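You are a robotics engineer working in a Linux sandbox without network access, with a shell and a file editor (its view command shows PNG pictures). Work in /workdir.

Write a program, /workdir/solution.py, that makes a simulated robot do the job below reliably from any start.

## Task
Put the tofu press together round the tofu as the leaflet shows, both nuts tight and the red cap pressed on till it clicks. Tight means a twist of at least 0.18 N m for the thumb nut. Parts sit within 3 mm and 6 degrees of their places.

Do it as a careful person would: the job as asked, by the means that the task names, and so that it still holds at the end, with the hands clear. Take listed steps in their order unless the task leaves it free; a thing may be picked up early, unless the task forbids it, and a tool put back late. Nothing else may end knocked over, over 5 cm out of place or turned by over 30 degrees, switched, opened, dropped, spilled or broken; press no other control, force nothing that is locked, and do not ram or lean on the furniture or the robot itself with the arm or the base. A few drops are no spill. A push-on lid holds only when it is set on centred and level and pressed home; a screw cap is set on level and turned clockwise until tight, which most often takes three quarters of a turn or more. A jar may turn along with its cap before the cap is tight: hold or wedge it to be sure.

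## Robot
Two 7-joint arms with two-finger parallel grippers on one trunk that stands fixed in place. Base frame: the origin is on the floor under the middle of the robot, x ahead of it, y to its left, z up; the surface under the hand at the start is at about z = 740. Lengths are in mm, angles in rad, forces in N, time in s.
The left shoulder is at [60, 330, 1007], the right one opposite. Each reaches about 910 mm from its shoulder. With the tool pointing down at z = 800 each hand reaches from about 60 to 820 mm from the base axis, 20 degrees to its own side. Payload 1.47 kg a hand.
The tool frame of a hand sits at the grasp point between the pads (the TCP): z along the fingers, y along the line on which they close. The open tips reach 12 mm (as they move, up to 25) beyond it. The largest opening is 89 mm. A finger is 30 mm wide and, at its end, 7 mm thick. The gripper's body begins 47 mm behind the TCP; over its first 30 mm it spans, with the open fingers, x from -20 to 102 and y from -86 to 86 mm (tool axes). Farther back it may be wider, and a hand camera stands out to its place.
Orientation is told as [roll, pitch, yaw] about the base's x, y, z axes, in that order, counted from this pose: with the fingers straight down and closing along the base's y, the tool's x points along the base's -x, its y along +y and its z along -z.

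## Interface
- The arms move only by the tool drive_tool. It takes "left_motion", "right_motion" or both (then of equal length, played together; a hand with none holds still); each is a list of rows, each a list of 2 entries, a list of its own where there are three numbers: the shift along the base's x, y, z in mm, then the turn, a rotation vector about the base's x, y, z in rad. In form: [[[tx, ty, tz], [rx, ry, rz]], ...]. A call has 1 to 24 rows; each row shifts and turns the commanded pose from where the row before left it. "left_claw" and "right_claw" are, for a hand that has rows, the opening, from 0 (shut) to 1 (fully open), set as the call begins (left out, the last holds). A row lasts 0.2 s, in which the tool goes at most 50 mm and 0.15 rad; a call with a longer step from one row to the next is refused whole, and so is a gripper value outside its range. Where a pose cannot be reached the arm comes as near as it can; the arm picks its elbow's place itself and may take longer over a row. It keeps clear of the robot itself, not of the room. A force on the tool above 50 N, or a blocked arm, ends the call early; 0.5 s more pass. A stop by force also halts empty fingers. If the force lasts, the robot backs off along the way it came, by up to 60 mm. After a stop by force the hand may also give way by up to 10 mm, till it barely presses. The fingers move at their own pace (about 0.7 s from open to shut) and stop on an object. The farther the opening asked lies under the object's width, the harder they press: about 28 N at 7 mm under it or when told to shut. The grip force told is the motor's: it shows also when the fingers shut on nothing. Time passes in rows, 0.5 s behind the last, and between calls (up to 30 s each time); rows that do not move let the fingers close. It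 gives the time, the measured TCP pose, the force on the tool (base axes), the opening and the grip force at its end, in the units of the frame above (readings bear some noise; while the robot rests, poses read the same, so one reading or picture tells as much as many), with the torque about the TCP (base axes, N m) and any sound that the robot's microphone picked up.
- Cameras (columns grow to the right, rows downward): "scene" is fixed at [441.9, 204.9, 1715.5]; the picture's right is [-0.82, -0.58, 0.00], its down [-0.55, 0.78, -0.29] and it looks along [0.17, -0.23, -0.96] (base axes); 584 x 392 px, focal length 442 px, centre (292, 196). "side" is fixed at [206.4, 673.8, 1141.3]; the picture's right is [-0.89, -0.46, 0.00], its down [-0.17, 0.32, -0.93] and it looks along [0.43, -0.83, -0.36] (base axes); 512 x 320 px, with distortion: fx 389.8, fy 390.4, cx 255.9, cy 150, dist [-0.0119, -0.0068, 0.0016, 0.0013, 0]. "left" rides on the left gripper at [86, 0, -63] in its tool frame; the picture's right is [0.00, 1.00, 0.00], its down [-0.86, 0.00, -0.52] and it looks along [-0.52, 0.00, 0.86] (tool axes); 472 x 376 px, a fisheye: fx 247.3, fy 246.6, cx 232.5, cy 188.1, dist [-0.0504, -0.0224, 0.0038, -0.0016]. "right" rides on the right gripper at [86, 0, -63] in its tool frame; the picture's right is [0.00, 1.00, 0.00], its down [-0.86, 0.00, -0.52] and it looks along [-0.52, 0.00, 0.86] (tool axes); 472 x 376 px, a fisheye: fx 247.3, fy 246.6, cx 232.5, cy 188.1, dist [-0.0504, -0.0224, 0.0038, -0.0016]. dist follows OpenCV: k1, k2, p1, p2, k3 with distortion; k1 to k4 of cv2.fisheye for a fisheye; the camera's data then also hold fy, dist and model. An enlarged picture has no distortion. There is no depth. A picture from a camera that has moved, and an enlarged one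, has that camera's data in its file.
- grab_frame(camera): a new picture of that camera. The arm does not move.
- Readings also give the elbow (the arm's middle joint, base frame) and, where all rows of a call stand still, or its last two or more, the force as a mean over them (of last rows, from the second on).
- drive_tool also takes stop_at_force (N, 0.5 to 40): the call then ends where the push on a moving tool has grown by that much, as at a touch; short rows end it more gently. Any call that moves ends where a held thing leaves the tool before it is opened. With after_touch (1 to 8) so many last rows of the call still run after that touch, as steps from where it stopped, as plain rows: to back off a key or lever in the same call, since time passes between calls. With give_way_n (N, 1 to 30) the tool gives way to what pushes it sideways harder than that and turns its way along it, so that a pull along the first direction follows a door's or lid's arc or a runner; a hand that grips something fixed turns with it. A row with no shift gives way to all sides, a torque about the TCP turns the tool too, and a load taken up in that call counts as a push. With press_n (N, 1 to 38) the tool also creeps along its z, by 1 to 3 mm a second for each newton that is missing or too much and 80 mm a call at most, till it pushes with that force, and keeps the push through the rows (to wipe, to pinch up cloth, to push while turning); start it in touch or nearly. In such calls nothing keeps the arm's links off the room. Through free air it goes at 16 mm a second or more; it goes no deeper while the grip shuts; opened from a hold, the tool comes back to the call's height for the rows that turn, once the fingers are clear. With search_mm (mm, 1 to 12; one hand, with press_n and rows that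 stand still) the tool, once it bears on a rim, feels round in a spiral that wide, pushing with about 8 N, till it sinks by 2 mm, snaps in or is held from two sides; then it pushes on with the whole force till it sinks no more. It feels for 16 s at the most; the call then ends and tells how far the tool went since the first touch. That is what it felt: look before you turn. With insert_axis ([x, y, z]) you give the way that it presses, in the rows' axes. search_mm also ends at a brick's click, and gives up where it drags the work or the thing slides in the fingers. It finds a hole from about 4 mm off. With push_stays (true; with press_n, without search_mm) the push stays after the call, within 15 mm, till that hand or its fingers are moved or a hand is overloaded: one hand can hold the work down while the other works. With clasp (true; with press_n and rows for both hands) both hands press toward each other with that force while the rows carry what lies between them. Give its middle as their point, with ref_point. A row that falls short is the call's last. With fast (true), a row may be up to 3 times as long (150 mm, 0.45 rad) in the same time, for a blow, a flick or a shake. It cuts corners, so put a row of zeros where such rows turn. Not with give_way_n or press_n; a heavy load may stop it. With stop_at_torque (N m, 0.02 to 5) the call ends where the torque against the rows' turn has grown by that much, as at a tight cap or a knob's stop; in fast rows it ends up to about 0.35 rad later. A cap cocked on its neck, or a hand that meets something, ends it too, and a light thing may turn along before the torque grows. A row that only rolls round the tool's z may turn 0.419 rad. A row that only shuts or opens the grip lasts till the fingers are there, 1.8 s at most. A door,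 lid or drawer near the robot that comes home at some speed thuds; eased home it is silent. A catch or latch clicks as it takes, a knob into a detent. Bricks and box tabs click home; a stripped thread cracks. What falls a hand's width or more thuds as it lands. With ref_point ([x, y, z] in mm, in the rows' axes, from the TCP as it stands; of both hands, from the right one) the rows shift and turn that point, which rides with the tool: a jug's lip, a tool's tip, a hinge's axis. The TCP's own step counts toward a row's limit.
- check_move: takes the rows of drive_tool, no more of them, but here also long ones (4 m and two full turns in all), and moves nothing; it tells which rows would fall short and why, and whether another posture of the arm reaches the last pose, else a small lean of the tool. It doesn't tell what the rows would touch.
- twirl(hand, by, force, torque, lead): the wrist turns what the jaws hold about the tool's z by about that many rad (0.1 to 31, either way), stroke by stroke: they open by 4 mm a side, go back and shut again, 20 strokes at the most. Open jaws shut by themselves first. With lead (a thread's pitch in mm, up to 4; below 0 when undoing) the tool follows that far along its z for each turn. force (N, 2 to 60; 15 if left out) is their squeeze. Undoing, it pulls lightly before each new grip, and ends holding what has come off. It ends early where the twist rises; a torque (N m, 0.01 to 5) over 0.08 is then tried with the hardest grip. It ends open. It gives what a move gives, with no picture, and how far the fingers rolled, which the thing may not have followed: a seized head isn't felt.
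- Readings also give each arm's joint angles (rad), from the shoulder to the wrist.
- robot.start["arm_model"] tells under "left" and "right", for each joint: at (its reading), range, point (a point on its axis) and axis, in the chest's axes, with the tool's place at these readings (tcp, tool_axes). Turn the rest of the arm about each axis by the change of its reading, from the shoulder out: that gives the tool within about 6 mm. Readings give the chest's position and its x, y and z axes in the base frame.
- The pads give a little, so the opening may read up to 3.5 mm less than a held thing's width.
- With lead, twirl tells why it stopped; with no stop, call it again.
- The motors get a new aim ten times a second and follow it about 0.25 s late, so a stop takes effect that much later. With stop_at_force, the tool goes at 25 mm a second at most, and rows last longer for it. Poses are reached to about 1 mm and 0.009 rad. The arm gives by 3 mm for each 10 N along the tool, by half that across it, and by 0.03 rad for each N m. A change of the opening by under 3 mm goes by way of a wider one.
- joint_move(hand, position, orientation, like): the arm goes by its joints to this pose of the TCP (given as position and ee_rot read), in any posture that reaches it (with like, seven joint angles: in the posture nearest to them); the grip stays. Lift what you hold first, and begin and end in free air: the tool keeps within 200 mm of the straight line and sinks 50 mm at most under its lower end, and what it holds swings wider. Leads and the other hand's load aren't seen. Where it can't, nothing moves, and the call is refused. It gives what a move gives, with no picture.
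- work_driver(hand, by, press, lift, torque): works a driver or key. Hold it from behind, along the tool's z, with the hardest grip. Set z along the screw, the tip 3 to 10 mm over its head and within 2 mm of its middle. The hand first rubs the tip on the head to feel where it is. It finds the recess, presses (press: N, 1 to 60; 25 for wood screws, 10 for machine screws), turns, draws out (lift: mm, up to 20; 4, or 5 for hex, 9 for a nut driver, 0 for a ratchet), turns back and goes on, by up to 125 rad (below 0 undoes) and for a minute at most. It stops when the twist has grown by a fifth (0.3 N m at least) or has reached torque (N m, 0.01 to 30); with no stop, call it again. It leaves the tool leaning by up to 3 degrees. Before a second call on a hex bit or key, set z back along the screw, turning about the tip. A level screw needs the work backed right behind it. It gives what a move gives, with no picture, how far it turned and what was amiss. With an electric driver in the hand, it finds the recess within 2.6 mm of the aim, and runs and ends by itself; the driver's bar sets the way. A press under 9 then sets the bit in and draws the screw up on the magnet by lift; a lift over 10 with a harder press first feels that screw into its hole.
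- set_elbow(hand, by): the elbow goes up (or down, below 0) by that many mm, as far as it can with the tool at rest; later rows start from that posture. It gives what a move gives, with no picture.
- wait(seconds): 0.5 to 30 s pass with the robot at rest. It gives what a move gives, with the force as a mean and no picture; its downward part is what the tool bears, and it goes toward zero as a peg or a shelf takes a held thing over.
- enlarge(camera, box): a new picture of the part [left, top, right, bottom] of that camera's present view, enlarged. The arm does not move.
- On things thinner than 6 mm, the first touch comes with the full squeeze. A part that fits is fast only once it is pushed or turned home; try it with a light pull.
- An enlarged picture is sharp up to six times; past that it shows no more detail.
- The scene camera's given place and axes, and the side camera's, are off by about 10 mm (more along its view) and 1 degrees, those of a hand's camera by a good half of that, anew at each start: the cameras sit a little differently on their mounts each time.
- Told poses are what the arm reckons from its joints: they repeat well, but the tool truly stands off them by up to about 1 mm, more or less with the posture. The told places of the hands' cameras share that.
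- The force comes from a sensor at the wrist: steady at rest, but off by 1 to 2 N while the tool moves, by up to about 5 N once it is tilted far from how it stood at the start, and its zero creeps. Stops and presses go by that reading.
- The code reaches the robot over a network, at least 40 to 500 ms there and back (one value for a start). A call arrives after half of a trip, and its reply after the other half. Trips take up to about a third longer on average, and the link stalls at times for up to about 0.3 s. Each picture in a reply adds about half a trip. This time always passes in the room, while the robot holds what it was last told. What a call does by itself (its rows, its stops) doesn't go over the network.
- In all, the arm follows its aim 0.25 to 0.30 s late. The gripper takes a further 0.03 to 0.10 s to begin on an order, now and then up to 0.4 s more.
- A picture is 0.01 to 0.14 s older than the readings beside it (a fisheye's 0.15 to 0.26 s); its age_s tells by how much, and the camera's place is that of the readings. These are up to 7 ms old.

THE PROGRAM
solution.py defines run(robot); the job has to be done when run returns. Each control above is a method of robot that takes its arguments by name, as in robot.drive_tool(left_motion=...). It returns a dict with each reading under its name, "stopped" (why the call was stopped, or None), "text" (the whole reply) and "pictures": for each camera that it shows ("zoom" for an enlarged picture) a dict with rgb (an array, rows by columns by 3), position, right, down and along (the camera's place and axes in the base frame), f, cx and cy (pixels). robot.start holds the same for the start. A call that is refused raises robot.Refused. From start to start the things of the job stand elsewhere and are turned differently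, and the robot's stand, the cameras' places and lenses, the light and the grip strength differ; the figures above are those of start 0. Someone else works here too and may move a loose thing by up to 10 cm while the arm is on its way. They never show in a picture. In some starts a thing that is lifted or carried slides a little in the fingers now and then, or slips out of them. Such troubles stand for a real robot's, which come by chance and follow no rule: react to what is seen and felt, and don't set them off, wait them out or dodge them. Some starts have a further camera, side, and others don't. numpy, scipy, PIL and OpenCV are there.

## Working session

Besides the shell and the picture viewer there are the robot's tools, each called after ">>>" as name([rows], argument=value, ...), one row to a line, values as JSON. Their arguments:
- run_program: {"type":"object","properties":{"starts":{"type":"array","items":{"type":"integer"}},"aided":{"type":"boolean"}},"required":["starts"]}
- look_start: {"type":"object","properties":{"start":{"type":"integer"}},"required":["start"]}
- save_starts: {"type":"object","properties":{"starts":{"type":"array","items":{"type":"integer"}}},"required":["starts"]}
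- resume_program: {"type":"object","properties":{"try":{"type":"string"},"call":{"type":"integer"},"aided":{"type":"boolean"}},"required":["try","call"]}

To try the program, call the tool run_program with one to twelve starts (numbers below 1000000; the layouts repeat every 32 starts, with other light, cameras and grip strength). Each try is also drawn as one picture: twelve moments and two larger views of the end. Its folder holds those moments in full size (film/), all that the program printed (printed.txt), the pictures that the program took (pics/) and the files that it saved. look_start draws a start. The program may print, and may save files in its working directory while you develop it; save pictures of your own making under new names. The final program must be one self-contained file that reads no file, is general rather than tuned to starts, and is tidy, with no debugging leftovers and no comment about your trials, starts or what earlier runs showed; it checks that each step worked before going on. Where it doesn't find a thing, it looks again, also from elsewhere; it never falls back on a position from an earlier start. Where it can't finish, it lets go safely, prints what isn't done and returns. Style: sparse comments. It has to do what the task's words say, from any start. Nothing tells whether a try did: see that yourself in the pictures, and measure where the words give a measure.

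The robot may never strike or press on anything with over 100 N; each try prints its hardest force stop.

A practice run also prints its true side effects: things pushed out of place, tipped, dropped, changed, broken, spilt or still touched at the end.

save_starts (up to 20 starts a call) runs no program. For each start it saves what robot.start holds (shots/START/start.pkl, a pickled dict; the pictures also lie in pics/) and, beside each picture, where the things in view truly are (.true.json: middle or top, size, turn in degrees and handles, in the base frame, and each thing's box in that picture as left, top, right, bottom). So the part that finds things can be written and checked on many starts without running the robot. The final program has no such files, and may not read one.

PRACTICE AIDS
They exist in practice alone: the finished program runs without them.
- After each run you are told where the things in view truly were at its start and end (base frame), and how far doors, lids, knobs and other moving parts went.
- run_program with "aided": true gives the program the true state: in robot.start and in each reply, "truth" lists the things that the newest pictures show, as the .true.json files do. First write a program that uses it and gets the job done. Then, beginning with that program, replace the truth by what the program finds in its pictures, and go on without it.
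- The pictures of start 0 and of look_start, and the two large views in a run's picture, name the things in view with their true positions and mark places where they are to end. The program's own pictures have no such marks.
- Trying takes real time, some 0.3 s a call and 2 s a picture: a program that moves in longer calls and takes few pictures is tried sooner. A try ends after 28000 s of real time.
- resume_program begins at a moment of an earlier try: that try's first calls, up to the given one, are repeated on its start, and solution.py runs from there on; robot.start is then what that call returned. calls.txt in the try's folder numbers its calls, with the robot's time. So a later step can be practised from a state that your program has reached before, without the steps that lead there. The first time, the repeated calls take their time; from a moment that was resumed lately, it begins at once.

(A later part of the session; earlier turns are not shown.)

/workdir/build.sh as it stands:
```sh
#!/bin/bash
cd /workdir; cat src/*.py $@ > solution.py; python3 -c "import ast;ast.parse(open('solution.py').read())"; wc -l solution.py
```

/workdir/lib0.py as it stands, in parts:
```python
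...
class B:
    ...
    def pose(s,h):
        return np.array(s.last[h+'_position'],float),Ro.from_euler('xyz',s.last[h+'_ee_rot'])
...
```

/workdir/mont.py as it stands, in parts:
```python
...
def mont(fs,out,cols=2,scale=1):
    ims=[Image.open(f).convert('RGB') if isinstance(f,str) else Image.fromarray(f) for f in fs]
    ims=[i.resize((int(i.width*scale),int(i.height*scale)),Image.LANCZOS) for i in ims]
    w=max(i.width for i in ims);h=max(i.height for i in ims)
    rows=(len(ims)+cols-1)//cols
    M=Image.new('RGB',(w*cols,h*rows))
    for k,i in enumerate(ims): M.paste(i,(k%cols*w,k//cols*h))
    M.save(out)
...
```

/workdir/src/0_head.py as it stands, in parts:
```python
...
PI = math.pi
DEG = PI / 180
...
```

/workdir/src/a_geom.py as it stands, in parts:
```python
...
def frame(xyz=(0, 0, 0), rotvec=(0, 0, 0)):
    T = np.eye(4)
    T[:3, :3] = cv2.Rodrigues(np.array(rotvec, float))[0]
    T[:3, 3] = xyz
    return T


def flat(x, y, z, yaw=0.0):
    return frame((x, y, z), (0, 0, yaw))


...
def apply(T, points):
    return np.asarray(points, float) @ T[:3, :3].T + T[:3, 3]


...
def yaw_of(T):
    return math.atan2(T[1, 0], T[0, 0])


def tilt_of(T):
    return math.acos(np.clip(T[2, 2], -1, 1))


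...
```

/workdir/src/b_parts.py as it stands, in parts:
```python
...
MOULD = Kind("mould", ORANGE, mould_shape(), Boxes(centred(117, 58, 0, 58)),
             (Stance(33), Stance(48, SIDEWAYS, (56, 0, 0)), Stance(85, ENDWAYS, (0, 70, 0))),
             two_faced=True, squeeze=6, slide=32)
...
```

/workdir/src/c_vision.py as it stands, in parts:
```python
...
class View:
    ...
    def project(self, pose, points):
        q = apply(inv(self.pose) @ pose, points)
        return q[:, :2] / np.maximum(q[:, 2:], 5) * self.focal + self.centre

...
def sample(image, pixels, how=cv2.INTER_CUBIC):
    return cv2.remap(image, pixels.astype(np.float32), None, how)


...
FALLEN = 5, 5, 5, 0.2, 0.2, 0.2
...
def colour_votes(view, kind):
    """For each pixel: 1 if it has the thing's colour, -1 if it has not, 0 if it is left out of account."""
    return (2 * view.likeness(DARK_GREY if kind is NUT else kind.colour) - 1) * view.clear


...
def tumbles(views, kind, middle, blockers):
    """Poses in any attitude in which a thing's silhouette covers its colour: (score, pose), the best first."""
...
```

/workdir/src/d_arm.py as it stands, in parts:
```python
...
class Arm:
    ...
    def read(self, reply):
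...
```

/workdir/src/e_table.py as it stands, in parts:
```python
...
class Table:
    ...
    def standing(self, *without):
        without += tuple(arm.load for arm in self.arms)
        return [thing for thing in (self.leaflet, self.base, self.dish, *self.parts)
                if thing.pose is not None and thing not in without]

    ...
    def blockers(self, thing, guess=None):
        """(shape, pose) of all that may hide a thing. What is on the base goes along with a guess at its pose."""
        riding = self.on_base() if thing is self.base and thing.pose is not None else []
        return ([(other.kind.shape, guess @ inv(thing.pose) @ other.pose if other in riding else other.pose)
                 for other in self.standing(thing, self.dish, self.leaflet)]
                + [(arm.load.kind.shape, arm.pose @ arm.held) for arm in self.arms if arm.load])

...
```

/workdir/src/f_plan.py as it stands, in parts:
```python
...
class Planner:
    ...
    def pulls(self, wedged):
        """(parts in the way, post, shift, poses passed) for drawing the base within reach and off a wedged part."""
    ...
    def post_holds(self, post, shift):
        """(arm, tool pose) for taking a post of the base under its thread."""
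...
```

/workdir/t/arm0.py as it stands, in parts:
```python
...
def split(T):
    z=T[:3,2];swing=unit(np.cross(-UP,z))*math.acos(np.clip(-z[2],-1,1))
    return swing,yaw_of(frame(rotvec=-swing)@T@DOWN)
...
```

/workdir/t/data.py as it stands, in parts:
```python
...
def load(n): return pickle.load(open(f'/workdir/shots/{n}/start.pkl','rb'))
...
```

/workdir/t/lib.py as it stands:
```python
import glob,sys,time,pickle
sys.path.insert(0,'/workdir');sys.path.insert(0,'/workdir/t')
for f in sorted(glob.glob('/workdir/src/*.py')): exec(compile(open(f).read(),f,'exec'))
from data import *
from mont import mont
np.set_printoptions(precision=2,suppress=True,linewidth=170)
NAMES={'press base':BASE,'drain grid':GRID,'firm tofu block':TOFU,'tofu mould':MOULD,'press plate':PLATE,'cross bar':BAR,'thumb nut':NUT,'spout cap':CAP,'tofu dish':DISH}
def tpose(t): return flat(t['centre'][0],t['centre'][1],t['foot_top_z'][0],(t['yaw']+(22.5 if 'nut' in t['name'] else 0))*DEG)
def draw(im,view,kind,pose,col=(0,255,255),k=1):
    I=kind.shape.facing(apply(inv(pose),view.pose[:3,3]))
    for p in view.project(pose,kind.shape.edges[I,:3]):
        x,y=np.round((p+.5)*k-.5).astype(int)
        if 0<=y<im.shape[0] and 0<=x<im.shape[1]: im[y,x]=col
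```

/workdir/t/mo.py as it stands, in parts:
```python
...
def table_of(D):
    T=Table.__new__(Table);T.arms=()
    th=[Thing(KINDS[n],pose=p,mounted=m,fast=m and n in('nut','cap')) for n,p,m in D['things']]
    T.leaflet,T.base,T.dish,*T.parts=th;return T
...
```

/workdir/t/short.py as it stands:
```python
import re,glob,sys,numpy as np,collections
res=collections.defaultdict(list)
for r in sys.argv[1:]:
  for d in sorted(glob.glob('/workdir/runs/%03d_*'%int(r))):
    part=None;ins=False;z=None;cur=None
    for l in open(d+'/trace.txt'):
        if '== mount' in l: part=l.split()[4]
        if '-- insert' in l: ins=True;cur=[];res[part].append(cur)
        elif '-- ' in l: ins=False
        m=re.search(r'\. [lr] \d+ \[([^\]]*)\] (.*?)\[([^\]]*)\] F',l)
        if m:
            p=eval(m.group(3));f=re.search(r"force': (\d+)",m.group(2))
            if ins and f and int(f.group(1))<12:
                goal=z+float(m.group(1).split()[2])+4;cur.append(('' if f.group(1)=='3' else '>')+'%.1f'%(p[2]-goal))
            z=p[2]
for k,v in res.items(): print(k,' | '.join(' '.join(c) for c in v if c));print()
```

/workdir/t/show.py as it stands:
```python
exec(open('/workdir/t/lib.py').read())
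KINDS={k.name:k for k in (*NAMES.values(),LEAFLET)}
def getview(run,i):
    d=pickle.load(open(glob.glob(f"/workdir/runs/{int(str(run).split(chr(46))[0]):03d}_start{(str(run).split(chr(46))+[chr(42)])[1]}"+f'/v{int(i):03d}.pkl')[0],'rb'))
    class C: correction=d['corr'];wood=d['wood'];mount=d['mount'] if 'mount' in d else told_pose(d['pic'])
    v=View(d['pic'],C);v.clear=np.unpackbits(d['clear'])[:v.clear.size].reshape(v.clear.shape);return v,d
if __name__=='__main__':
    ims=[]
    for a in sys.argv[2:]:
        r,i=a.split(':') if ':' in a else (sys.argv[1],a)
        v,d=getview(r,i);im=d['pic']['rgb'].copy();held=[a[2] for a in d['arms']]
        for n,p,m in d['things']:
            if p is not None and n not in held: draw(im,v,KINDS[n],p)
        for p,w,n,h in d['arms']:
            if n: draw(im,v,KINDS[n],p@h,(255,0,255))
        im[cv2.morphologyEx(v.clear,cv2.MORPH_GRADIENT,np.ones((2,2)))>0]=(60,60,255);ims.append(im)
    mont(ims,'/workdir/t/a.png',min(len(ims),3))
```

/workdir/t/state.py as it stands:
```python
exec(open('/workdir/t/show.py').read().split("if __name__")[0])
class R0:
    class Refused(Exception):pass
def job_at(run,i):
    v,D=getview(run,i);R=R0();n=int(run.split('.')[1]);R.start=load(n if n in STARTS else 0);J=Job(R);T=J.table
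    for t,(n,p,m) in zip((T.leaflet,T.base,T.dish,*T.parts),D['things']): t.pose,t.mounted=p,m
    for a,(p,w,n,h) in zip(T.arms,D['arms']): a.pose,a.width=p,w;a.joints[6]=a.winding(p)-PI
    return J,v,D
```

```bash
cd /workdir && cat > /tmp/s68.py <<'EOF'
exec(open('/workdir/t/state.py').read())
for run,i in (('23.68',19),):
    J,v,D=job_at(run,i);P=J.planner;T=J.table
    for t in T.standing(): print(t.kind.name,t.pose[:3,3].round(),round(yaw_of(t.pose)/DEG))
    o=P.pulls(None);print(len(o))
    for in_way,post,shift,passed in o[:10]: print([p.kind.name for p in in_way],post,shift,len(list(P.post_holds(post,shift))))
EOF
./build.sh t/debug.py; python3 /tmp/s68.py; python3 t/show.py 23.68 1 10 19
```

```text
1846 solution.py
leaflet [801.  33. 740.] -101
base [708. -23. 740.] -11
dish [656. 254. 740.] 93
cap [ 570. -309.  740.] -1
grid [380. 210. 740.] 42
tofu [657. 254. 744.] 91
mould [ 385. -163.  740.] 7
plate [ 670. -328.  740.] 114
bar [475.  13. 740.] 34
nut [ 803. -208.  740.] 33
nut [760. 173. 740.] 19
0
```

View /workdir/t/a.png

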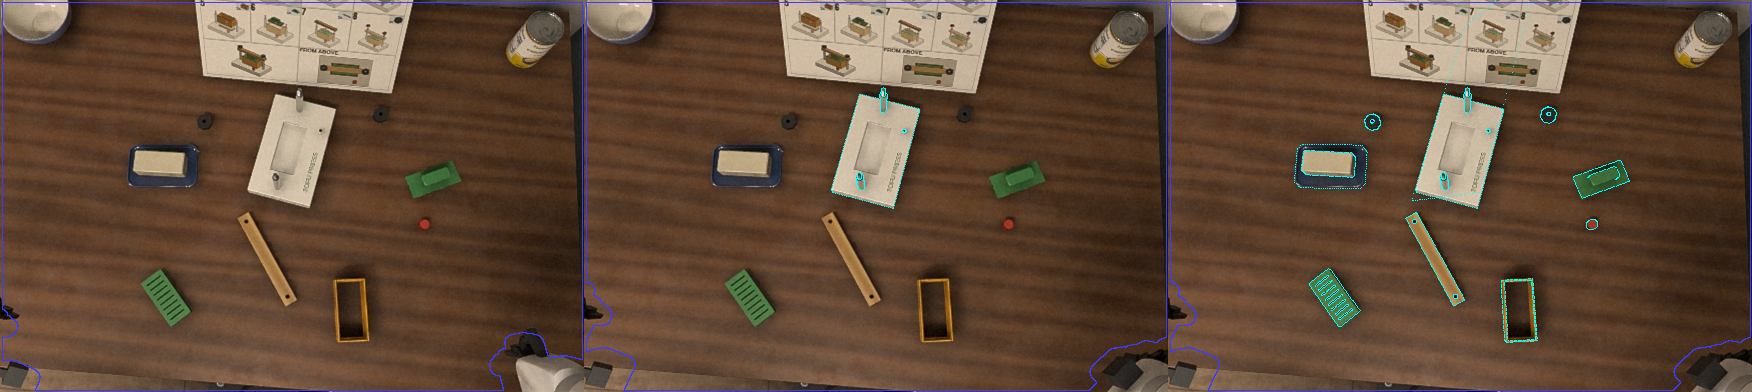

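```bash
cd /workdir && python3 - <<'EOF'
import json,glob
for s in sorted(glob.glob('shots/*'),key=lambda d:int(d.split('/')[1])):
    for f in glob.glob(s+'/pics/*scene.true.json'):
        d=json.load(open(f)); d=d if isinstance(d,list) else d.get('things',d)
        print(s,[(t['centre'],t['yaw']) for t in d if 'leaflet' in t['name']],end='; ')
EOF
echo; for d in runs/02[013]_*; do echo -n "${d#runs/} "; grep "fit leaflet" $d/trace.txt | awk '{printf "%s ", $5}' | cut -c1-80; echo -n "| "; grep "fit dish" $d/trace.txt | awk '{printf "%s ", $5}' | cut -c1-60; done | paste - - | cut -c1-170; grep "fit leaflet" runs/02[013]_*/trace.txt | awk '$5<0.7' | cut -c1-150 | head -20
```

```text
shots/0 []; shots/1 []; shots/2 []; shots/3 []; shots/4 []; shots/5 []; shots/6 []; shots/7 []; shots/8 []; shots/9 []; shots/10 []; shots/11 []; shots/12 []; shots/13 []; shots/14 []; shots/15 []; shots/32 []; shots/33 []; shots/34 []; shots/35 []; shots/36 []; shots/37 []; shots/38 []; shots/39 []; shots/40 []; shots/41 []; shots/42 []; shots/43 []; shots/44 []; shots/45 []; shots/46 []; shots/47 []; 
020_start0 0.44 0.46 0.97 	| 0.80 0.79 1.00 
020_start1 0.82 0.68 1.00 0.97 	| 0.53 0.79 0.79 
020_start10 0.96 0.72 0.92 	| 0.81 0.71 0.94 
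020_start14 0.69 0.66 1.00 	| 0.77 0.74 0.89 
020_start3 0.46 0.71 1.00 	| 0.55 0.91 0.96 
020_start4 0.52 0.68 1.00 	| 0.79 0.70 0.85 
020_start45 0.86 0.90 1.00 	| 0.75 0.95 0.86 0.95 
020_start47 0.76 0.62 0.96 0.97 	| 0.58 0.89 
020_start5 0.77 0.64 0.86 	| 0.88 0.87 
020_start6 0.51 0.73 	| 0.69 
020_start7 0.62 0.88 0.97 	| 0.58 0.68 0.85 0.83 
020_start9 0.60 0.67 0.98 	| 0.76 0.92 0.61 
021_start32 0.84 0.72 0.88 	| 0.68 0.79 0.47 
021_start33 0.81 0.94 1.00 0.92 	| 0.78 0.59 0.75 
021_start34 0.99 0.81 	| 0.55 0.82 
021_start35 0.79 0.68 1.00 0.89 	| 0.68 0.94 1.00 
021_start36 0.68 0.71 	| 0.68 0.77 0.97 
021_start37 0.69 0.74 	| 0.54 0.79 0.92 
021_start38 0.77 0.77 	| 0.78 
021_start39 0.84 0.75 0.87 	| 0.72 0.81 0.79 0.79 
021_start40 0.69 0.80 	| 0.67 0.85 0.91 
021_start41 0.72 0.56 	| 0.58 0.72 0.77 
021_start42 0.79 0.72 0.65 	| 0.66 0.66 0.90 
021_start43 0.79 0.88 	| 0.74 0.77 
023_start44 0.73 0.69 	| 0.53 0.71 
023_start46 0.68 0.61 	| 0.76 0.88 
023_start64 0.79 0.79 0.94 	| 0.68 0.81 0.90 
023_start65 0.81 0.79 1.00 1.00 	| 0.71 0.66 0.84 
023_start66 0.90 0.88 0.94 	| 0.60 0.86 
023_start67 0.70 0.87 	| 0.79 0.94 0.94 
023_start68 0.88 0.31 	| 0.62 
023_start69 0.84 0.71 	| 0.69 0.86 
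023_start70 1.00 0.88 	| 0.82 
023_start71 0.81 0.62 0.97 	| 0.72 0.75 0.92 0.80 
023_start72 0.70 0.66 	| 0.77 0.67 
023_start73 0.58 0.71 0.92 	| 0.72 0.82 
runs/020_start0/trace.txt:[10 16s]    fit leaflet 0.44 [863.5   5.9 740. ] 6.0 [-50.3  -5.3] d [-0.6 -0.1 -0. ] 
runs/020_start0/trace.txt:[40 64s]    fit leaflet 0.46 [849.7   6.9 740. ] 5.7 [-50.3  -5. ] d [1.5 1.1 0. ] 
runs/020_start1/trace.txt:[32 56s]    fit leaflet 0.68 [856.8  72.9 740. ] 1.3 [-50.6  -1.2] d [-1.2  5.3  0. ] 
runs/020_start14/trace.txt:[8 13s]    fit leaflet 0.69 [917.   36.6 740. ] -2.6 [-50.5   2.3] d [ 5.7 -0.1  0. ] 
runs/020_start14/trace.txt:[40 62s]    fit leaflet 0.66 [868.3  60.8 740. ] -1.8 [-50.6   1.6] d [-0.8  4.5  0. ] 
runs/020_start3/trace.txt:[6 10s]    fit leaflet 0.46 [850.2  18.2 740. ] -0.0 [-50.6   0. ] d [ 1.8 -2.2  0. ] 
runs/020_start4/trace.txt:[12 18s]    fit leaflet 0.52 [853.3 -37.8 740. ] -0.7 [-50.6   0.6] d [10.9  1.1  0. ] 
runs/020_start4/trace.txt:[45 72s]    fit leaflet 0.68 [866.4 -17.1 740. ] -1.8 [-50.6   1.6] d [ 1.2  1.9 -0. ] 
runs/020_start47/trace.txt:[31 47s]    fit leaflet 0.62 [906.1 -80.9 740. ] 3.4 [-50.5  -3. ] d [1.9 3.1 0. ] 
runs/020_start5/trace.txt:[43 64s]    fit leaflet 0.64 [ 837.5 -152.1  740. ] -1.7 [-50.6   1.5] d [-3.1  2.8 -0. ] 
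runs/020_start6/trace.txt:[9 15s]    fit leaflet 0.51 [880.8 -91.3 740. ] 2.5 [-50.5  -2.2] d [5.5 0.3 0. ] 
runs/020_start7/trace.txt:[11 16s]    fit leaflet 0.62 [836.3  72.1 740. ] 1.8 [-50.6  -1.6] d [ 0.9 -0.3  0. ] 
runs/020_start9/trace.txt:[9 14s]    fit leaflet 0.60 [879.7 -30.2 740. ] -1.0 [-50.6   0.9] d [ 6.9 -2.4 -0. ] 
runs/020_start9/trace.txt:[30 56s]    fit leaflet 0.67 [868.8 -22.1 740. ] -1.5 [-50.6   1.3] d [-3.6 -3.8 -0. ] 
runs/021_start35/trace.txt:[29 46s]    fit leaflet 0.68 [875.6  50.4 740. ] -0.4 [-50.6   0.4] d [-3.7 -1.6  0. ] 
runs/021_start36/trace.txt:[9 12s]    fit leaflet 0.68 [889.2  -1.5 740. ] -2.3 [-50.5   2. ] d [ 0.1 -4.1 -0. ] 
runs/021_start37/trace.txt:[11 15s]    fit leaflet 0.69 [ 843.  -156.5  740. ] -2.4 [-50.5   2.1] d [ 5.2 -0.3  0. ] 
runs/021_start40/trace.txt:[11 16s]    fit leaflet 0.69 [899.3 -10.  740. ] 0.6 [-50.6  -0.5] d [ 0.6 10.3  0. ] 
runs/021_start41/trace.txt:[31 59s]    fit leaflet 0.56 [877.7 -22.8 740. ] 1.2 [-50.6  -1.1] d [5.7 4.2 0. ] 
runs/021_start42/trace.txt:[172 267s]    fit leaflet 0.65 [909.1  46.3 740. ] 3.9 [-50.5  -3.5] d [3.  2.1 0. ] 
```

```bash
cd /workdir && grep -B12 -A3 "SETBACK" runs/023_start65/trace.txt | sed 's/ el \[[^]]*\]//' | cut -c1-190; grep "MADE_OUT\|GATHER" runs/023_start65/trace.txt; echo; grep -B16 -A1 "SETBACK" runs/023_start67/trace.txt | sed 's/ el \[[^]]*\]//' | cut -c1-190;  grep "MADE_OUT\|GATHER" runs/023_start67/trace.txt; python3 t/summ.py 23; python3 t/short.py 23
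```

```text
[321 550s]   . l 1 [0. 0. 0.]  [636.9, 6.2, 896.8] F [0.4, -2.0, -0.1] M 0.37 w 31.4 25.4 j7 0.271 
[322 551s]   . l 1 [0. 0. 0.]  [636.9, 6.2, 896.8] F [-0.7, -2.0, -0.1] M 0.49 w 31.7 26.0 j7 0.213 
[323 552s]   . l 1 [0. 0. 0.]  [636.6, 6.2, 896.8] F [-0.8, -0.8, 0.1] M 0.61 w 31.7 25.6 j7 0.157 
[324 554s]   . l 1 [0. 0. 0.] {'left_claw': 43.4} [636.6, 6.2, 896.7] F [-0.5, -0.4, 0.0] M 0.0 w 43.5 0.0 j7 0.147 
[325 556s]   . l 5 [ 0.  0. 65.]  [636.9, 6.2, 962.0] F [-0.4, -0.3, -0.1] M 0.0 w 43.5 0.0 j7 0.126 
[326 557s]   . l 1 [0. 0. 0.]  [636.9, 6.2, 961.7] F [-0.6, -0.1, 0.1] M 0.0 w 43.5 0.1 j7 0.126 
[326 557s] -- verify left nut real 872 cpu 53
[327 557s] look left v088
[327 557s]    moved thumb nut [637.   7. 876.] -5.0 0
[327 557s]    fit base 0.79 [640.2  97.4 740.3] 93.1 [-0.1 -0. ] d [0.  2.2 0.1] err [1.1 2.4 0.8] 0.1 tilt 0/0
[327 557s]    fit base 0.79 [640.2  97.4 740.3] 93.1 [-0.1 -0. ] d [0.  2.2 0.1] err [1.1 2.4 0.8] 0.1 tilt 0/0
[327 557s]    fit nut 0.95 [636.4   5.6 867.2] 107.4 [-0.1 -0.1] d [-0.3 -3.4 -0. ] err [-0.6 -1.4  0.2] -0.1 tilt 0/0
[327 557s] !! SETBACK the nut does not sit in its place
[327 557s] -- clear_hands real 874 cpu 53
[328 559s]   . l set_elbow [0. 0. 0.] {'by': 200} [636.9, 6.2, 961.8] F [-0.3, -0.3, 0.1] M 0.0 w 43.5 0.1 j7 0.126  left hand out of reach, approached as far as the arm can: row 1
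[329 562s]   . l 10 [-202.1  236.3   -0.1]  [434.3, 243.5, 961.7] F [-0.6, -0.2, -0.3] M -0.01 w 43.5 0.1 j7 0.192 
--
[363 629s]   . l 1 [0. 0. 0.] {'left_claw': 49.4} [635.9, 6.5, 970.6] F [-0.6, -0.5, 0.4] M 0.0 w 49.6 0.0 j7 2.346 
[364 629s] look left v100
[364 629s]    fit nut 0.98 [636.7   6.4 866.4] 17.5 [ 0. -0.] d [0.1 0.  0. ] err [-0.3 -0.6 -0.6] 0.0 tilt 0/0
[364 629s]    fit base 1.00 [639.7  95.2 740.4] 93.1 [-0.1 -0. ] d [-0.4 -2.2  0.1] err [0.7 0.2 0.9] 0.1 tilt 0/0
[365 629s] chose left tilt 0 cost 0.00 open 49 relay
[366 633s]   . l 4 [  0.3  -2.3 -52.5]  [636.5, 4.1, 918.0] F [-0.6, -0.3, 0.2] M 0.0 w 49.6 0.1 j7 2.34 
[367 634s]   . l 2 [-0.2  0.  -1.9]  [636.4, 3.9, 915.9] F [-0.4, 0.0, 0.0] M 0.0 w 49.6 0.1 j7 2.34 
[368 634s] look left v101
[368 634s]    fit nut 1.00 [636.7   6.3 866.6] 17.3 [-0.  0.] d [0.5 2.2 0. ] err [-0.3 -0.7 -0.4] -0.2 tilt 0/0
[369 637s]   . l 7 [  0.3   2.4 -18.7] {'stop_at_force': 4} [636.3, 6.0, 897.1] F [-0.5, -0.2, -0.1] M 0.0 w 49.6 0.0 j7 2.335 
[370 639s]   . l 1 [0. 0. 0.] {'left_claw': 24.4} [636.4, 6.1, 897.5] F [-0.6, 0.4, 0.3] M 0.03 w 31.4 19.2 j7 2.335 
[371 640s]   . l 6 [ 0.  0. 25.] {'stop_at_force': 8} [636.3, 5.6, 897.5] F [-0.3, -0.6, 0.0] M -0.04 w 31.4 19.7 j7 2.337 stopped in row 4 (left hand): the force on th
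[371 640s] !! SETBACK the nut does not come up
[371 640s] -- clear_hands real 962 cpu 63
[372 642s]   . l 1 [0. 0. 0.] {'left_claw': 41.4} [636.5, 5.8, 898.4] F [-0.3, -0.1, -0.1] M 0.0 w 41.6 0.1 j7 2.337 
[373 644s]   . l 10 [-189.3  221.8   26.6]  [446.3, 227.7, 924.5] F [-0.6, -0.1, 0.2] M 0.0 w 41.6 0.0 j7 2.45 
[349 598s] GATHER nut v095 [669.0, 4.0, 760.0] [640.7, 4.4, 879.8] err [ 3.7 -2.6  3.8] -17.5 tilt 0/0
[359 616s] MADE_OUT nut v099 [640.7, 4.4, 879.8] ((0, 0, 0), array([636.6,   6.4, 866.4]), 'err [-0.4 -0.6 -0.6] 0.2 tilt 0/0')
[391 678s] GATHER nut v108 [669.0, 5.0, 760.0] [639.8, 4.1, 880.2] err [ 3.8 -2.9  4.2] -17.5 tilt 0/0
[403 699s] MADE_OUT nut v112 [639.8, 4.1, 880.2] ((0, 0, 0), array([636.4,   6. , 866.6]), 'err [ 0.4 -1.  -0.4] -0.2 tilt 0/0')

[233 363s] look scene v073
[233 363s] == mount nut real 565 cpu 59
[233 363s] -- take nut real 567 cpu 60
[234 363s] chose right tilt 45 cost 0.79 open 49 relay
[235 368s]   . r 8 [ 202.3 -108.9  -18.8]  [730.2, -124.1, 924.3] F [0.0, -0.1, 0.3] M 0.01 w 38.1 0.1 j7 -0.084 
[236 370s]   . r 9 [144.7 -77.2 -75.6]  [874.6, -201.3, 848.6] F [0.1, 0.0, 0.3] M 0.0 w 38.1 0.2 j7 -0.129 
[237 372s]   . r 1 [0. 0. 0.] {'right_claw': 49.4} [874.6, -201.2, 848.8] F [0.1, 0.2, 0.3] M -0.02 w 49.3 0.0 j7 -0.129 
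[238 372s] look right v074
[238 372s]    fit nut 0.97 [ 900.2 -194.1  740. ] 13.1 [0. 0.] d [-1.1  0.9 -0. ] err [ 0.2 -1.1 -0. ] -0.4 tilt 0/0
[239 372s] chose right tilt 45 cost 0.79 open 49 relay
[240 374s]   . r 4 [ -0.8   1.  -53.1]  [873.9, -200.4, 796.0] F [0.2, 0.2, 0.3] M -0.01 w 49.3 0.1 j7 -0.136 
[241 375s]   . r 2 [-0.   0.1 -2.2]  [874.0, -200.4, 794.3] F [0.4, 0.5, 0.3] M -0.03 w 49.3 0.0 j7 -0.136 
[242 375s] look right v075
[242 375s]    fit nut 0.78 [ 900.2 -194.1  740. ] 13.0 [ 0. -0.] d [-0. -0.  0.] err [ 0.2 -1.1 -0. ] -0.5 tilt 0/0
[242 375s]    fit nut 0.78 [ 900.2 -194.1  740. ] 13.0 [ 0. -0.] d [-0.6  0.2  0. ] err [ 0.2 -1.1  0. ] -0.5 tilt 0/0
[243 378s]   . r 10 [ 18.3   4.5 -19.6] {'stop_at_force': 4} [887.5, -196.7, 780.7] F [0.1, 0.3, 0.3] M -0.03 w 49.3 0.0 j7 -0.136 stopped in row 9 (right hand): the force on t
[243 378s] !! SETBACK the fingers met something beside the nut
[243 378s] -- clear_hands real 581 cpu 61
[259 408s] GATHER nut v082 [900.0, -199.0, 760.0] [895.1, -195.0, 758.4] err [-4.9 -2.   9.4] -13.5 tilt 0/0
[269 425s] MADE_OUT nut v086 [895.1, -195.0, 758.4] ((0, 0, 0), array([ 900.5, -194.4,  740. ]), 'err [ 0.5 -1.4  0. ] -1.3 tilt 0/0')
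44 lean 0.35 j3 0.6 j7 2.69 F 6 leant 0 jm 0 elb 14 tw [0.49, 0.5] {} cap:snap
46 lean 0.53 j3 1.2 j7 2.62 F 5 leant 0 jm 0 elb 11 tw [0.52, 0.52] {} cap:snap
64 lean 0.41 j3 0.8 j7 2.72 F 4 leant 0 jm 0 elb 15 tw [0.54, 0.53] {} cap:snap
65 lean 0.59 j3 0.8 j7 2.47 F 5 leant 0 jm 0 elb 30 tw [0.49, 0.65, 0.5] {} cap:snap
66 lean 0.67 j3 1.2 j7 3.03 F 33 leant 0 jm 0 elb 76 tw [] {'cap': 2} cap:snap
67 lean 0.40 j3 1.0 j7 2.79 F 4 leant 0 jm 0 elb 17 tw [0.51, 0.48] {} cap:snap
68 lean 0.31 j3 0.5 j7 2.76 F 1 leant 0 jm 0 elb 5 tw [] {}
69 lean 0.51 j3 0.7 j7 2.68 F 6 leant 0 jm 0 elb 16 tw [0.5, 0.52] {} cap:snap
70 lean 0.36 j3 0.6 j7 2.75 F 5 leant 0 jm 0 elb 12 tw [0.44, 0.5] {} cap:snap
71 lean 0.38 j3 1.2 j7 2.66 F 6 leant 0 jm 0 elb 17 tw [0.41, 0.4] {} cap:snap
72 lean 0.34 j3 0.8 j7 3.00 F 5 leant 0 jm 0 elb 16 tw [0.49, 0.35, 0.49] {} cap:snap
73 lean 0.71 j3 0.9 j7 3.07 F 3 leant 0 jm 0 elb 70 tw [] {} cap:snap
cap 8.0 | 7.8 | 0.9 | 7.4 | 12.4 8.0 | 7.8 | 7.7 | 8.2 | 7.9 | 0.3 | 8.1

grid 2.9 >2.5 >-0.6 | 0.2 | -0.2 | -0.3 | -0.7 | 0.0 | -0.9 | 0.3 | 3.2 >-0.4 | -0.1 | -0.5

tofu -0.3 | -0.5 | 0.0 | -0.3 | -0.1 | 0.7 | -0.6 | -0.1 | -0.4 | 0.2 | -0.3

mould -5.6 1.8 | -4.5 1.1 | -4.9 0.9 | -5.4 2.2 | -4.9 1.1 | -4.0 0.5 | -5.0 1.1 | -4.1 1.9 | -5.0 1.1 | -5.2 1.8 | -5.4 2.1

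plate -0.1 | 3.9 | -1.0 | -0.1 | -0.8 | 0.0 | 0.2 | -0.6 | -0.1 | 1.1 | -0.5

bar -0.6 | 0.4 | -0.3 | -0.3 | 0.1 | -0.2 | 22.9 >-0.1 | 0.6 | 22.5 >0.4 | -0.2

nut 8.4 | 6.5 | 7.8 | 7.2 | 7.9 | 7.6 | 7.1 | 6.6 | 6.8 | 7.8 | 7.1 | 7.7 | 8.0 | 7.4 | 8.0 | 7.8 | 8.0 | 8.4
```

```bash
cd /workdir && awk -F'[][ ]' '$2>=298 && $2<=760' runs/023_start66/trace.txt | grep "GATHER\|MADE\|moved\|-- \|SETB\|chose" | cut -c1-170 | head -60; grep -h "claw': 52.0" runs/02[13]_*/trace.txt | sed 's/.* w //; s/ j7.*//' | tr '\n' ';'
```

```text
[298 485s] !! SETBACK the plate has left its place
[298 485s] -- clear_hands real 743 cpu 88
[302 493s] -- search plate real 753 cpu 89
[304 493s] -- inspect plate real 758 cpu 90
[316 516s] GATHER plate v100 [563.0, 96.0, 760.0] [563.2, 99.3, 767.7] err [-9.8  1.3  9.7] -81.0 tilt 0/117
[324 530s] MADE_OUT plate v104 [563.2, 99.3, 767.7] False
[324 530s] -- inspect plate real 794 cpu 92
[333 547s] GATHER plate v108 [698.0, 99.0, 760.0] [686.3, 103.0, 779.3] err [113.3   5.   21.3] -81.0 tilt 0/117
[343 564s] MADE_OUT plate v112 [686.3, 103.0, 779.3] False
[343 564s] -- inspect plate real 828 cpu 93
[354 582s] GATHER plate v116 [685.0, 103.0, 833.0] [687.3, 102.2, 780.1] err [114.3   4.2  22.1] -81.0 tilt 0/117
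[365 600s] MADE_OUT plate v120 [687.3, 102.2, 780.1] False
[376 620s] -- inspect plate real 876 cpu 95
[385 636s] GATHER plate v127 [566.0, 98.0, 760.0] [563.1, 99.8, 767.6] err [-9.9  1.8  9.6] -81.0 tilt 0/117
[393 650s] MADE_OUT plate v131 [563.1, 99.8, 767.6] ((90, 0, 0), array([557.8, 100.9, 764.2]), 'err [-0.1  0.7 -1.4] 0.6 tilt 117/117')
[393 650s] -- move_aside plate real 909 cpu 99
[393 650s] -- take plate real 909 cpu 99
[394 650s] chose left tilt 50 cost 2.78 open 29 relay
[399 665s] chose left tilt 50 cost 2.78 open 29 relay
[402 670s]    moved firm tofu block [634. 125. 806.] 81.0 90
[402 670s]    moved tofu mould [627. 125. 809.] -99.0 90
[406 675s]    moved firm tofu block [647. 138. 801.] 82.0 71
[406 675s]    moved tofu mould [638. 137. 807.] -99.0 71
[406 675s]    moved press plate [577.  98. 782.] -98.0 109
[407 675s] -- lay_down left real 937 cpu 103
[418 696s] -- search plate real 961 cpu 104
[426 707s]    moved firm tofu block [634. 139. 796.] 84.0 90
[426 707s]    moved tofu mould [614. 140. 799.] -96.0 90
[426 707s]    moved press plate [559. -70. 758.] 161.0 117
[427 707s] -- inspect plate real 973 cpu 104
[438 728s] GATHER plate v141 [560.0, -69.0, 760.0] [559.2, -65.3, 764.5] err [0.2 4.7 6.5] 19.0 tilt 0/117
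[446 742s] MADE_OUT plate v145 [559.2, -65.3, 764.5] ((90, 0, 0), array([563.5, -55.4, 763.6]), 'err [-0.6  0.2 -1.8] -0.4 tilt 116/117')
[446 742s] -- move_aside plate real 1009 cpu 108
[446 742s] -- take plate real 1009 cpu 108
[447 742s] chose right tilt 0 cost 0.65 open 29 tips
[451 751s] chose right tilt 0 cost 0.65 open 29 tips
[458 760s]    moved press plate [560. -67. 782.] 161.0 124
[459 760s] -- lay_down right real 1028 cpu 111
[467 775s] -- search plate real 1044 cpu 111
[471 781s]    moved press plate [534. -89. 757.] 160.0 0
[472 781s] -- inspect plate real 1051 cpu 112
[483 802s] GATHER plate v155 [529.0, -91.0, 760.0] [533.3, -88.7, 761.2] err [-0.7  0.3  4.2] 20.0 tilt 0/0
[491 816s] MADE_OUT plate v159 [533.3, -88.7, 761.2] ((0, 0, 0), array([533.9, -88.9, 740. ]), 'err [-0.1  0.1  0. ] 0.2 tilt 0/0')
[491 816s] -- check_stack real 1088 cpu 116
[507 847s] !! SETBACK the mould has left its place
[507 847s] -- clear_hands real 1118 cpu 118
[512 858s] -- search mould real 1130 cpu 119
[514 858s] -- inspect mould real 1134 cpu 119
[524 878s] GATHER mould v170 [628.0, 146.0, 760.0] [618.7, 129.7, 797.5] err [  4.7 -10.3  -1.5] -84.0 tilt 0/90
[532 892s] MADE_OUT mould v174 [618.7, 129.7, 797.5] False
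[532 892s] -- inspect mould real 1171 cpu 123
[540 910s] GATHER mould v178 [678.0, 102.0, 798.0] [610.3, 118.8, 792.2] err [ -3.7 -21.2  -6.8] -84.0 tilt 0/90
[549 925s] MADE_OUT mould v182 [610.3, 118.8, 792.2] False
[552 934s] -- inspect mould real 1216 cpu 127
[561 951s] GATHER mould v187 [619.0, 177.0, 760.0] [616.9, 139.5, 799.7] err [ 2.9 -0.5  0.7] -84.0 tilt 0/90
[569 965s] MADE_OUT mould v191 [616.9, 139.5, 799.7] False
[572 972s] -- inspect mould real 1258 cpu 131
[581 989s] GATHER mould v196 [630.0, 180.0, 760.0] [614.4, 142.8, 801.0] err [0.4 2.8 2. ] -84.0 tilt 0/90
[589 1003s] MADE_OUT mould v200 [614.4, 142.8, 801.0] False
[591 1009s] -- inspect mould real 1300 cpu 135
58.0 19.4;58.0 16.0;58.0 15.7;58.1 19.4;58.4 24.1;57.9 15.8;58.1 16.3;58.0 26.7;58.1 21.8;57.9 21.9;58.0 24.8;58.0 15.5;58.0 15.9;58.1 19.6;58.0 27.8;57.9 16.6;58.1 13.8;58.1 18.5;58.0 13.4;58.0 21.8;58.1 12.1;58.1 12.0;58.1 16.3;58.1 21.3;
```

```bash
cd /workdir && cat t/mo.py | head -40; python3 t/mo.py 23.66 174 2>&1 | tail -30
```

```text
exec(open('/workdir/t/show.py').read().split("if __name__")[0])
import re
def table_of(D):
    T=Table.__new__(Table);T.arms=()
    th=[Thing(KINDS[n],pose=p,mounted=m,fast=m and n in('nut','cap')) for n,p,m in D['things']]
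    T.leaflet,T.base,T.dish,*T.parts=th;return T
def cases(run):
    d=glob.glob(f"/workdir/runs/{int(run.split('.')[0]):03d}_start{run.split('.')[1]}")[0]
    for l in open(d+'/trace.txt'):
        m=re.search(r'MADE_OUT (\w+) v(\d+) (\[[^\]]*\])',l)
        if m: yield m.group(1),int(m.group(2)),np.array(eval(m.group(3)))
log=[];_r=refine
def refine(*a):
    r=_r(*a);log.append((round(float(r[0].mean()),2),round(tilt_of(r[1])/DEG/10)*10));return r
if __name__=='__main__':
  ims=[]
  for a in sys.argv[1:]:
    run,*only=a.split(':')
    for name,i,mid in cases(run):
        if only and str(i) not in only: continue
        VD=[getview(run,j) for j in range(i-3,i+1)];D=VD[-1][1];T=table_of(D);k=KINDS[name]
        part=next(p for p in T.parts if p.kind is k and p.pose is None);t0=time.time()
        log.clear();ok=T.make_out([v for v,_ in VD],part,mid)
        ts=[t for _,E in VD for t in E['truth'] if NAMES.get(t['name']) is k];t=min(ts,key=lambda t:norm(t['centre']-mid),default=None)
        print(run,i,name,'truth',t and (t['centre'],t['tilt']),ok and (apply(part.pose,k.body.centre).round(1),round(tilt_of(part.pose)/DEG)),f'{time.time()-t0:.0f}s',sorted({t:s for s,t in sorted(log)}.items(),key=lambda x:-x[1])[:4])
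        for v,E in VD:
            im=E['pic']['rgb'].copy()
            if ok: draw(im,v,k,part.pose)
            ims.append(im)
  mont(ims[:24],'/workdir/t/a.png',4,.8)
23.66 464 mould truth ([614.0, 140.0, 799.0], 90) False 4s [(150, 0.3), (140, 0.29), (120, 0.28), (20, 0.27)]
23.66 473 mould truth ([614.0, 140.0, 799.0], 90) False 3s [(140, 0.32), (150, 0.31), (120, 0.3), (60, 0.3)]
23.66 488 mould truth ([614.0, 140.0, 799.0], 90) False 3s [(150, 0.36), (110, 0.33), (70, 0.33), (60, 0.32)]
23.66 497 mould truth ([614.0, 140.0, 799.0], 90) False 3s [(60, 0.35), (150, 0.35), (110, 0.34), (160, 0.31)]
23.66 506 mould truth ([614.0, 140.0, 799.0], 90) False 3s [(160, 0.4), (150, 0.37), (20, 0.36), (70, 0.35)]
23.66 515 mould truth ([614.0, 140.0, 799.0], 90) False 4s [(150, 0.3), (20, 0.27), (30, 0.27), (70, 0.27)]
23.66 524 mould truth ([614.0, 140.0, 799.0], 90) False 4s [(150, 0.33), (140, 0.3), (40, 0.29), (20, 0.28)]
23.66 539 mould truth ([614.0, 140.0, 799.0], 90) False 4s [(140, 0.32), (150, 0.31), (110, 0.31), (70, 0.31)]
23.66 548 mould truth ([614.0, 140.0, 799.0], 90) False 4s [(160, 0.41), (150, 0.38), (110, 0.37), (70, 0.36)]
23.66 557 mould truth ([614.0, 140.0, 799.0], 90) False 4s [(160, 0.41), (60, 0.38), (110, 0.37), (150, 0.34)]
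23.66 566 mould truth ([614.0, 140.0, 799.0], 90) False 4s [(150, 0.36), (120, 0.33), (70, 0.32), (160, 0.3)]
23.66 575 mould truth ([614.0, 140.0, 799.0], 90) False 4s [(140, 0.32), (60, 0.31), (120, 0.3), (40, 0.29)]
23.66 590 mould truth ([614.0, 140.0, 799.0], 90) False 4s [(150, 0.32), (120, 0.27), (20, 0.27), (30, 0.26)]
23.66 599 mould truth ([614.0, 140.0, 799.0], 90) False 4s [(150, 0.35), (70, 0.31), (110, 0.31), (30, 0.29)]
23.66 608 mould truth ([614.0, 140.0, 799.0], 90) False 4s [(160, 0.42), (150, 0.39), (120, 0.38), (30, 0.32)]
23.66 617 mould truth ([614.0, 140.0, 799.0], 90) False 4s [(150, 0.32), (70, 0.29), (120, 0.28), (30, 0.25)]
23.66 626 mould truth ([614.0, 140.0, 799.0], 90) False 4s [(140, 0.35), (150, 0.3), (70, 0.26), (120, 0.25)]
23.66 641 mould truth ([614.0, 140.0, 799.0], 90) False 4s [(150, 0.31), (70, 0.29), (120, 0.27), (40, 0.26)]
23.66 650 mould truth ([614.0, 140.0, 799.0], 90) False 4s [(160, 0.38), (150, 0.35), (30, 0.33), (120, 0.32)]
23.66 659 mould truth ([614.0, 140.0, 799.0], 90) False 4s [(120, 0.37), (150, 0.37), (70, 0.36), (60, 0.35)]
23.66 668 mould truth ([614.0, 140.0, 799.0], 90) False 4s [(160, 0.34), (70, 0.32), (150, 0.3), (120, 0.29)]
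23.66 677 mould truth ([614.0, 140.0, 799.0], 90) False 4s [(150, 0.31), (60, 0.29), (140, 0.28), (40, 0.27)]
Traceback (most recent call last):
  File "/workdir/t/mo.py", line 19, in <module>
    for name,i,mid in cases(run):
                      ~~~~~^^^^^
  File "/workdir/t/mo.py", line 8, in cases
    d=glob.glob(f"/workdir/runs/{int(run.split('.')[0]):03d}_start{run.split('.')[1]}")[0]
                                                                   ~~~~~~~~~~~~~~^^^
IndexError: list index out of range
```

```bash
cd /workdir && cat > /tmp/m66.py <<'EOF'
exec(open('/workdir/t/mo.py').read().split("if __name__=='__main__':\n  ims")[0])
VD=[getview('23.66',j) for j in range(171,175)];D=VD[-1][1];T=table_of(D);k=MOULD
part=next(p for p in T.parts if p.kind is k)
true=flat(614,140,799,-96*DEG)@frame(rotvec=(PI/2,0,0))@frame(-k.body.centre)
views=[v for v,_ in VD];mid=np.array([618.7, 129.7, 797.5])
a,p=_r(views,k.shape,true,FALLEN,frame(mid),T.blockers(part));print(a.mean(),apply(p,k.body.centre))
tb=tumbles(views,k,mid,T.blockers(part))
for s,q in tb: print(round(s,2),apply(q,k.body.centre).round(),round(tilt_of(q)/DEG),q[:3,0].round(2))
ims=[]
for v,E in VD:
    im=E['pic']['rgb'].copy();draw(im,v,k,p);ims.append(im)
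for v,E in VD:
    im=np.dstack([(colour_votes(v,k)*100+120).astype(np.uint8)]*3);draw(im,v,k,tb[0][1],(255,0,0));ims.append(im)
mont(ims,'/workdir/t/a.png',4,.7)
EOF
python3 /tmp/m66.py
```

```text
0.9721329046087889 [613.7  140.19 798.42]
0.43 [628. 134. 780.] 31 [-0.19 -0.98  0.04]
0.43 [628. 136. 777.] 33 [-0.1  -1.   -0.03]
0.43 [627. 137. 780.] 30 [-0.12 -0.98  0.13]
0.43 [627. 135. 784.] 33 [-0.15 -0.97  0.22]
0.43 [629. 140. 777.] 32 [-0.15 -0.97  0.17]
0.41 [629. 126. 775.] 152 [0.11 0.99 0.02]
0.41 [624. 132. 783.] 154 [-0.24 -0.96  0.12]
0.41 [626. 139. 788.] 36 [ 0.15  0.93 -0.32]
0.4 [630. 146. 770.] 35 [ 0.14  0.94 -0.32]
0.4 [625. 140. 783.] 142 [ 0.18  0.85 -0.49]
```

View /workdir/t/a.png

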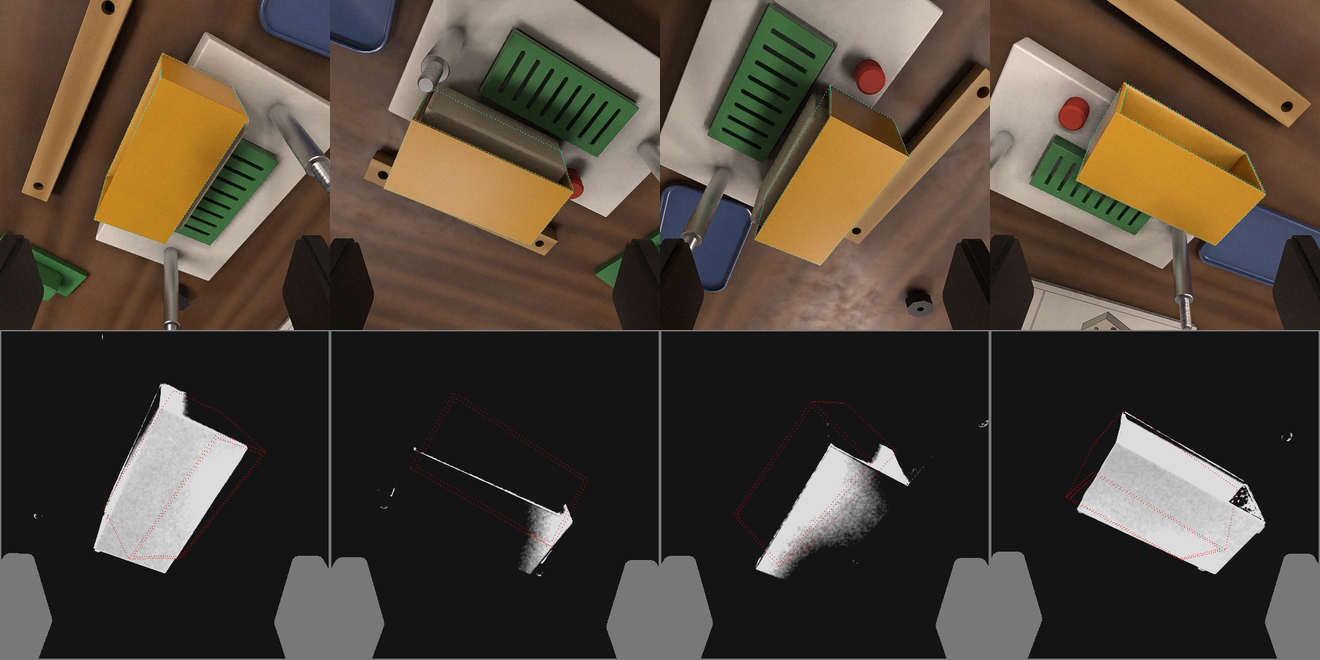

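```bash
cd /workdir && cat >> /tmp/m66.py <<'EOF'
for v in views:
    g=np.mgrid[-50:51:12,8:51:14].reshape(2,-1).T
    up=1 if p[2,1]>0 else -1
    px=v.project(p,np.c_[g[:,0],np.full(len(g),29*up),g[:,1]])
    t=sample(cv2.GaussianBlur(v.tone,(0,0),2),px[None])[0]
    t=t[np.argsort(t[:,1])];print(t[::7].round(2).tolist())
for j in (259,263):pass
v=views[0];print('bar',cv2.GaussianBlur(v.tone,(0,0),2)[140,100], cv2.GaussianBlur(views[2].tone,(0,0),2)[250,370])
EOF
python3 /tmp/m66.py | tail -5 | sed 's/000000[0-9]*//g; s/99999[0-9]*/9/g'
```

```text
[[0.009, -1.009, 0.769], [0.009, -0.9800000190734863, 0.75], [0.009, -0.9700000286102295, 0.759], [0.009, -0.959, 0.7200000286102295], [0.009, -0.93, 0.759], [0.029, -0.89, 0.56]]
[[-0.029, -0.550000011920929, 0.629], [-0.05, -0.33000001311302185, 0.689], [-0.079, -0.17, 0.7300000190734863], [-0.09, -0.119, 0.75], [-0.1, -0.079, 0.7900000214576721], [-0.109, -0.059, 0.7900000214576721]]
[[-0.019, -0.62, 0.629], [-0.019, -0.550000011920929, 0.6100000143051147], [-0.039, -0.469, 0.68], [-0.039, -0.419, 0.639], [-0.05, -0.36000001430511475, 0.68], [-0.07, -0.189, 0.75]]
[[-0.009, -0.889, 0.8500000238418579], [-0.009, -0.8600000143051147, 0.819], [-0.0, -0.8500000238418579, 0.7900000214576721], [0.0, -0.839, 0.759], [-0.0, -0.819, 0.8], [0.009, -0.769, 0.6700000166893005]]
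bar [-0.03 -0.19  0.56] [-0.11 -0.06  0.58]
```

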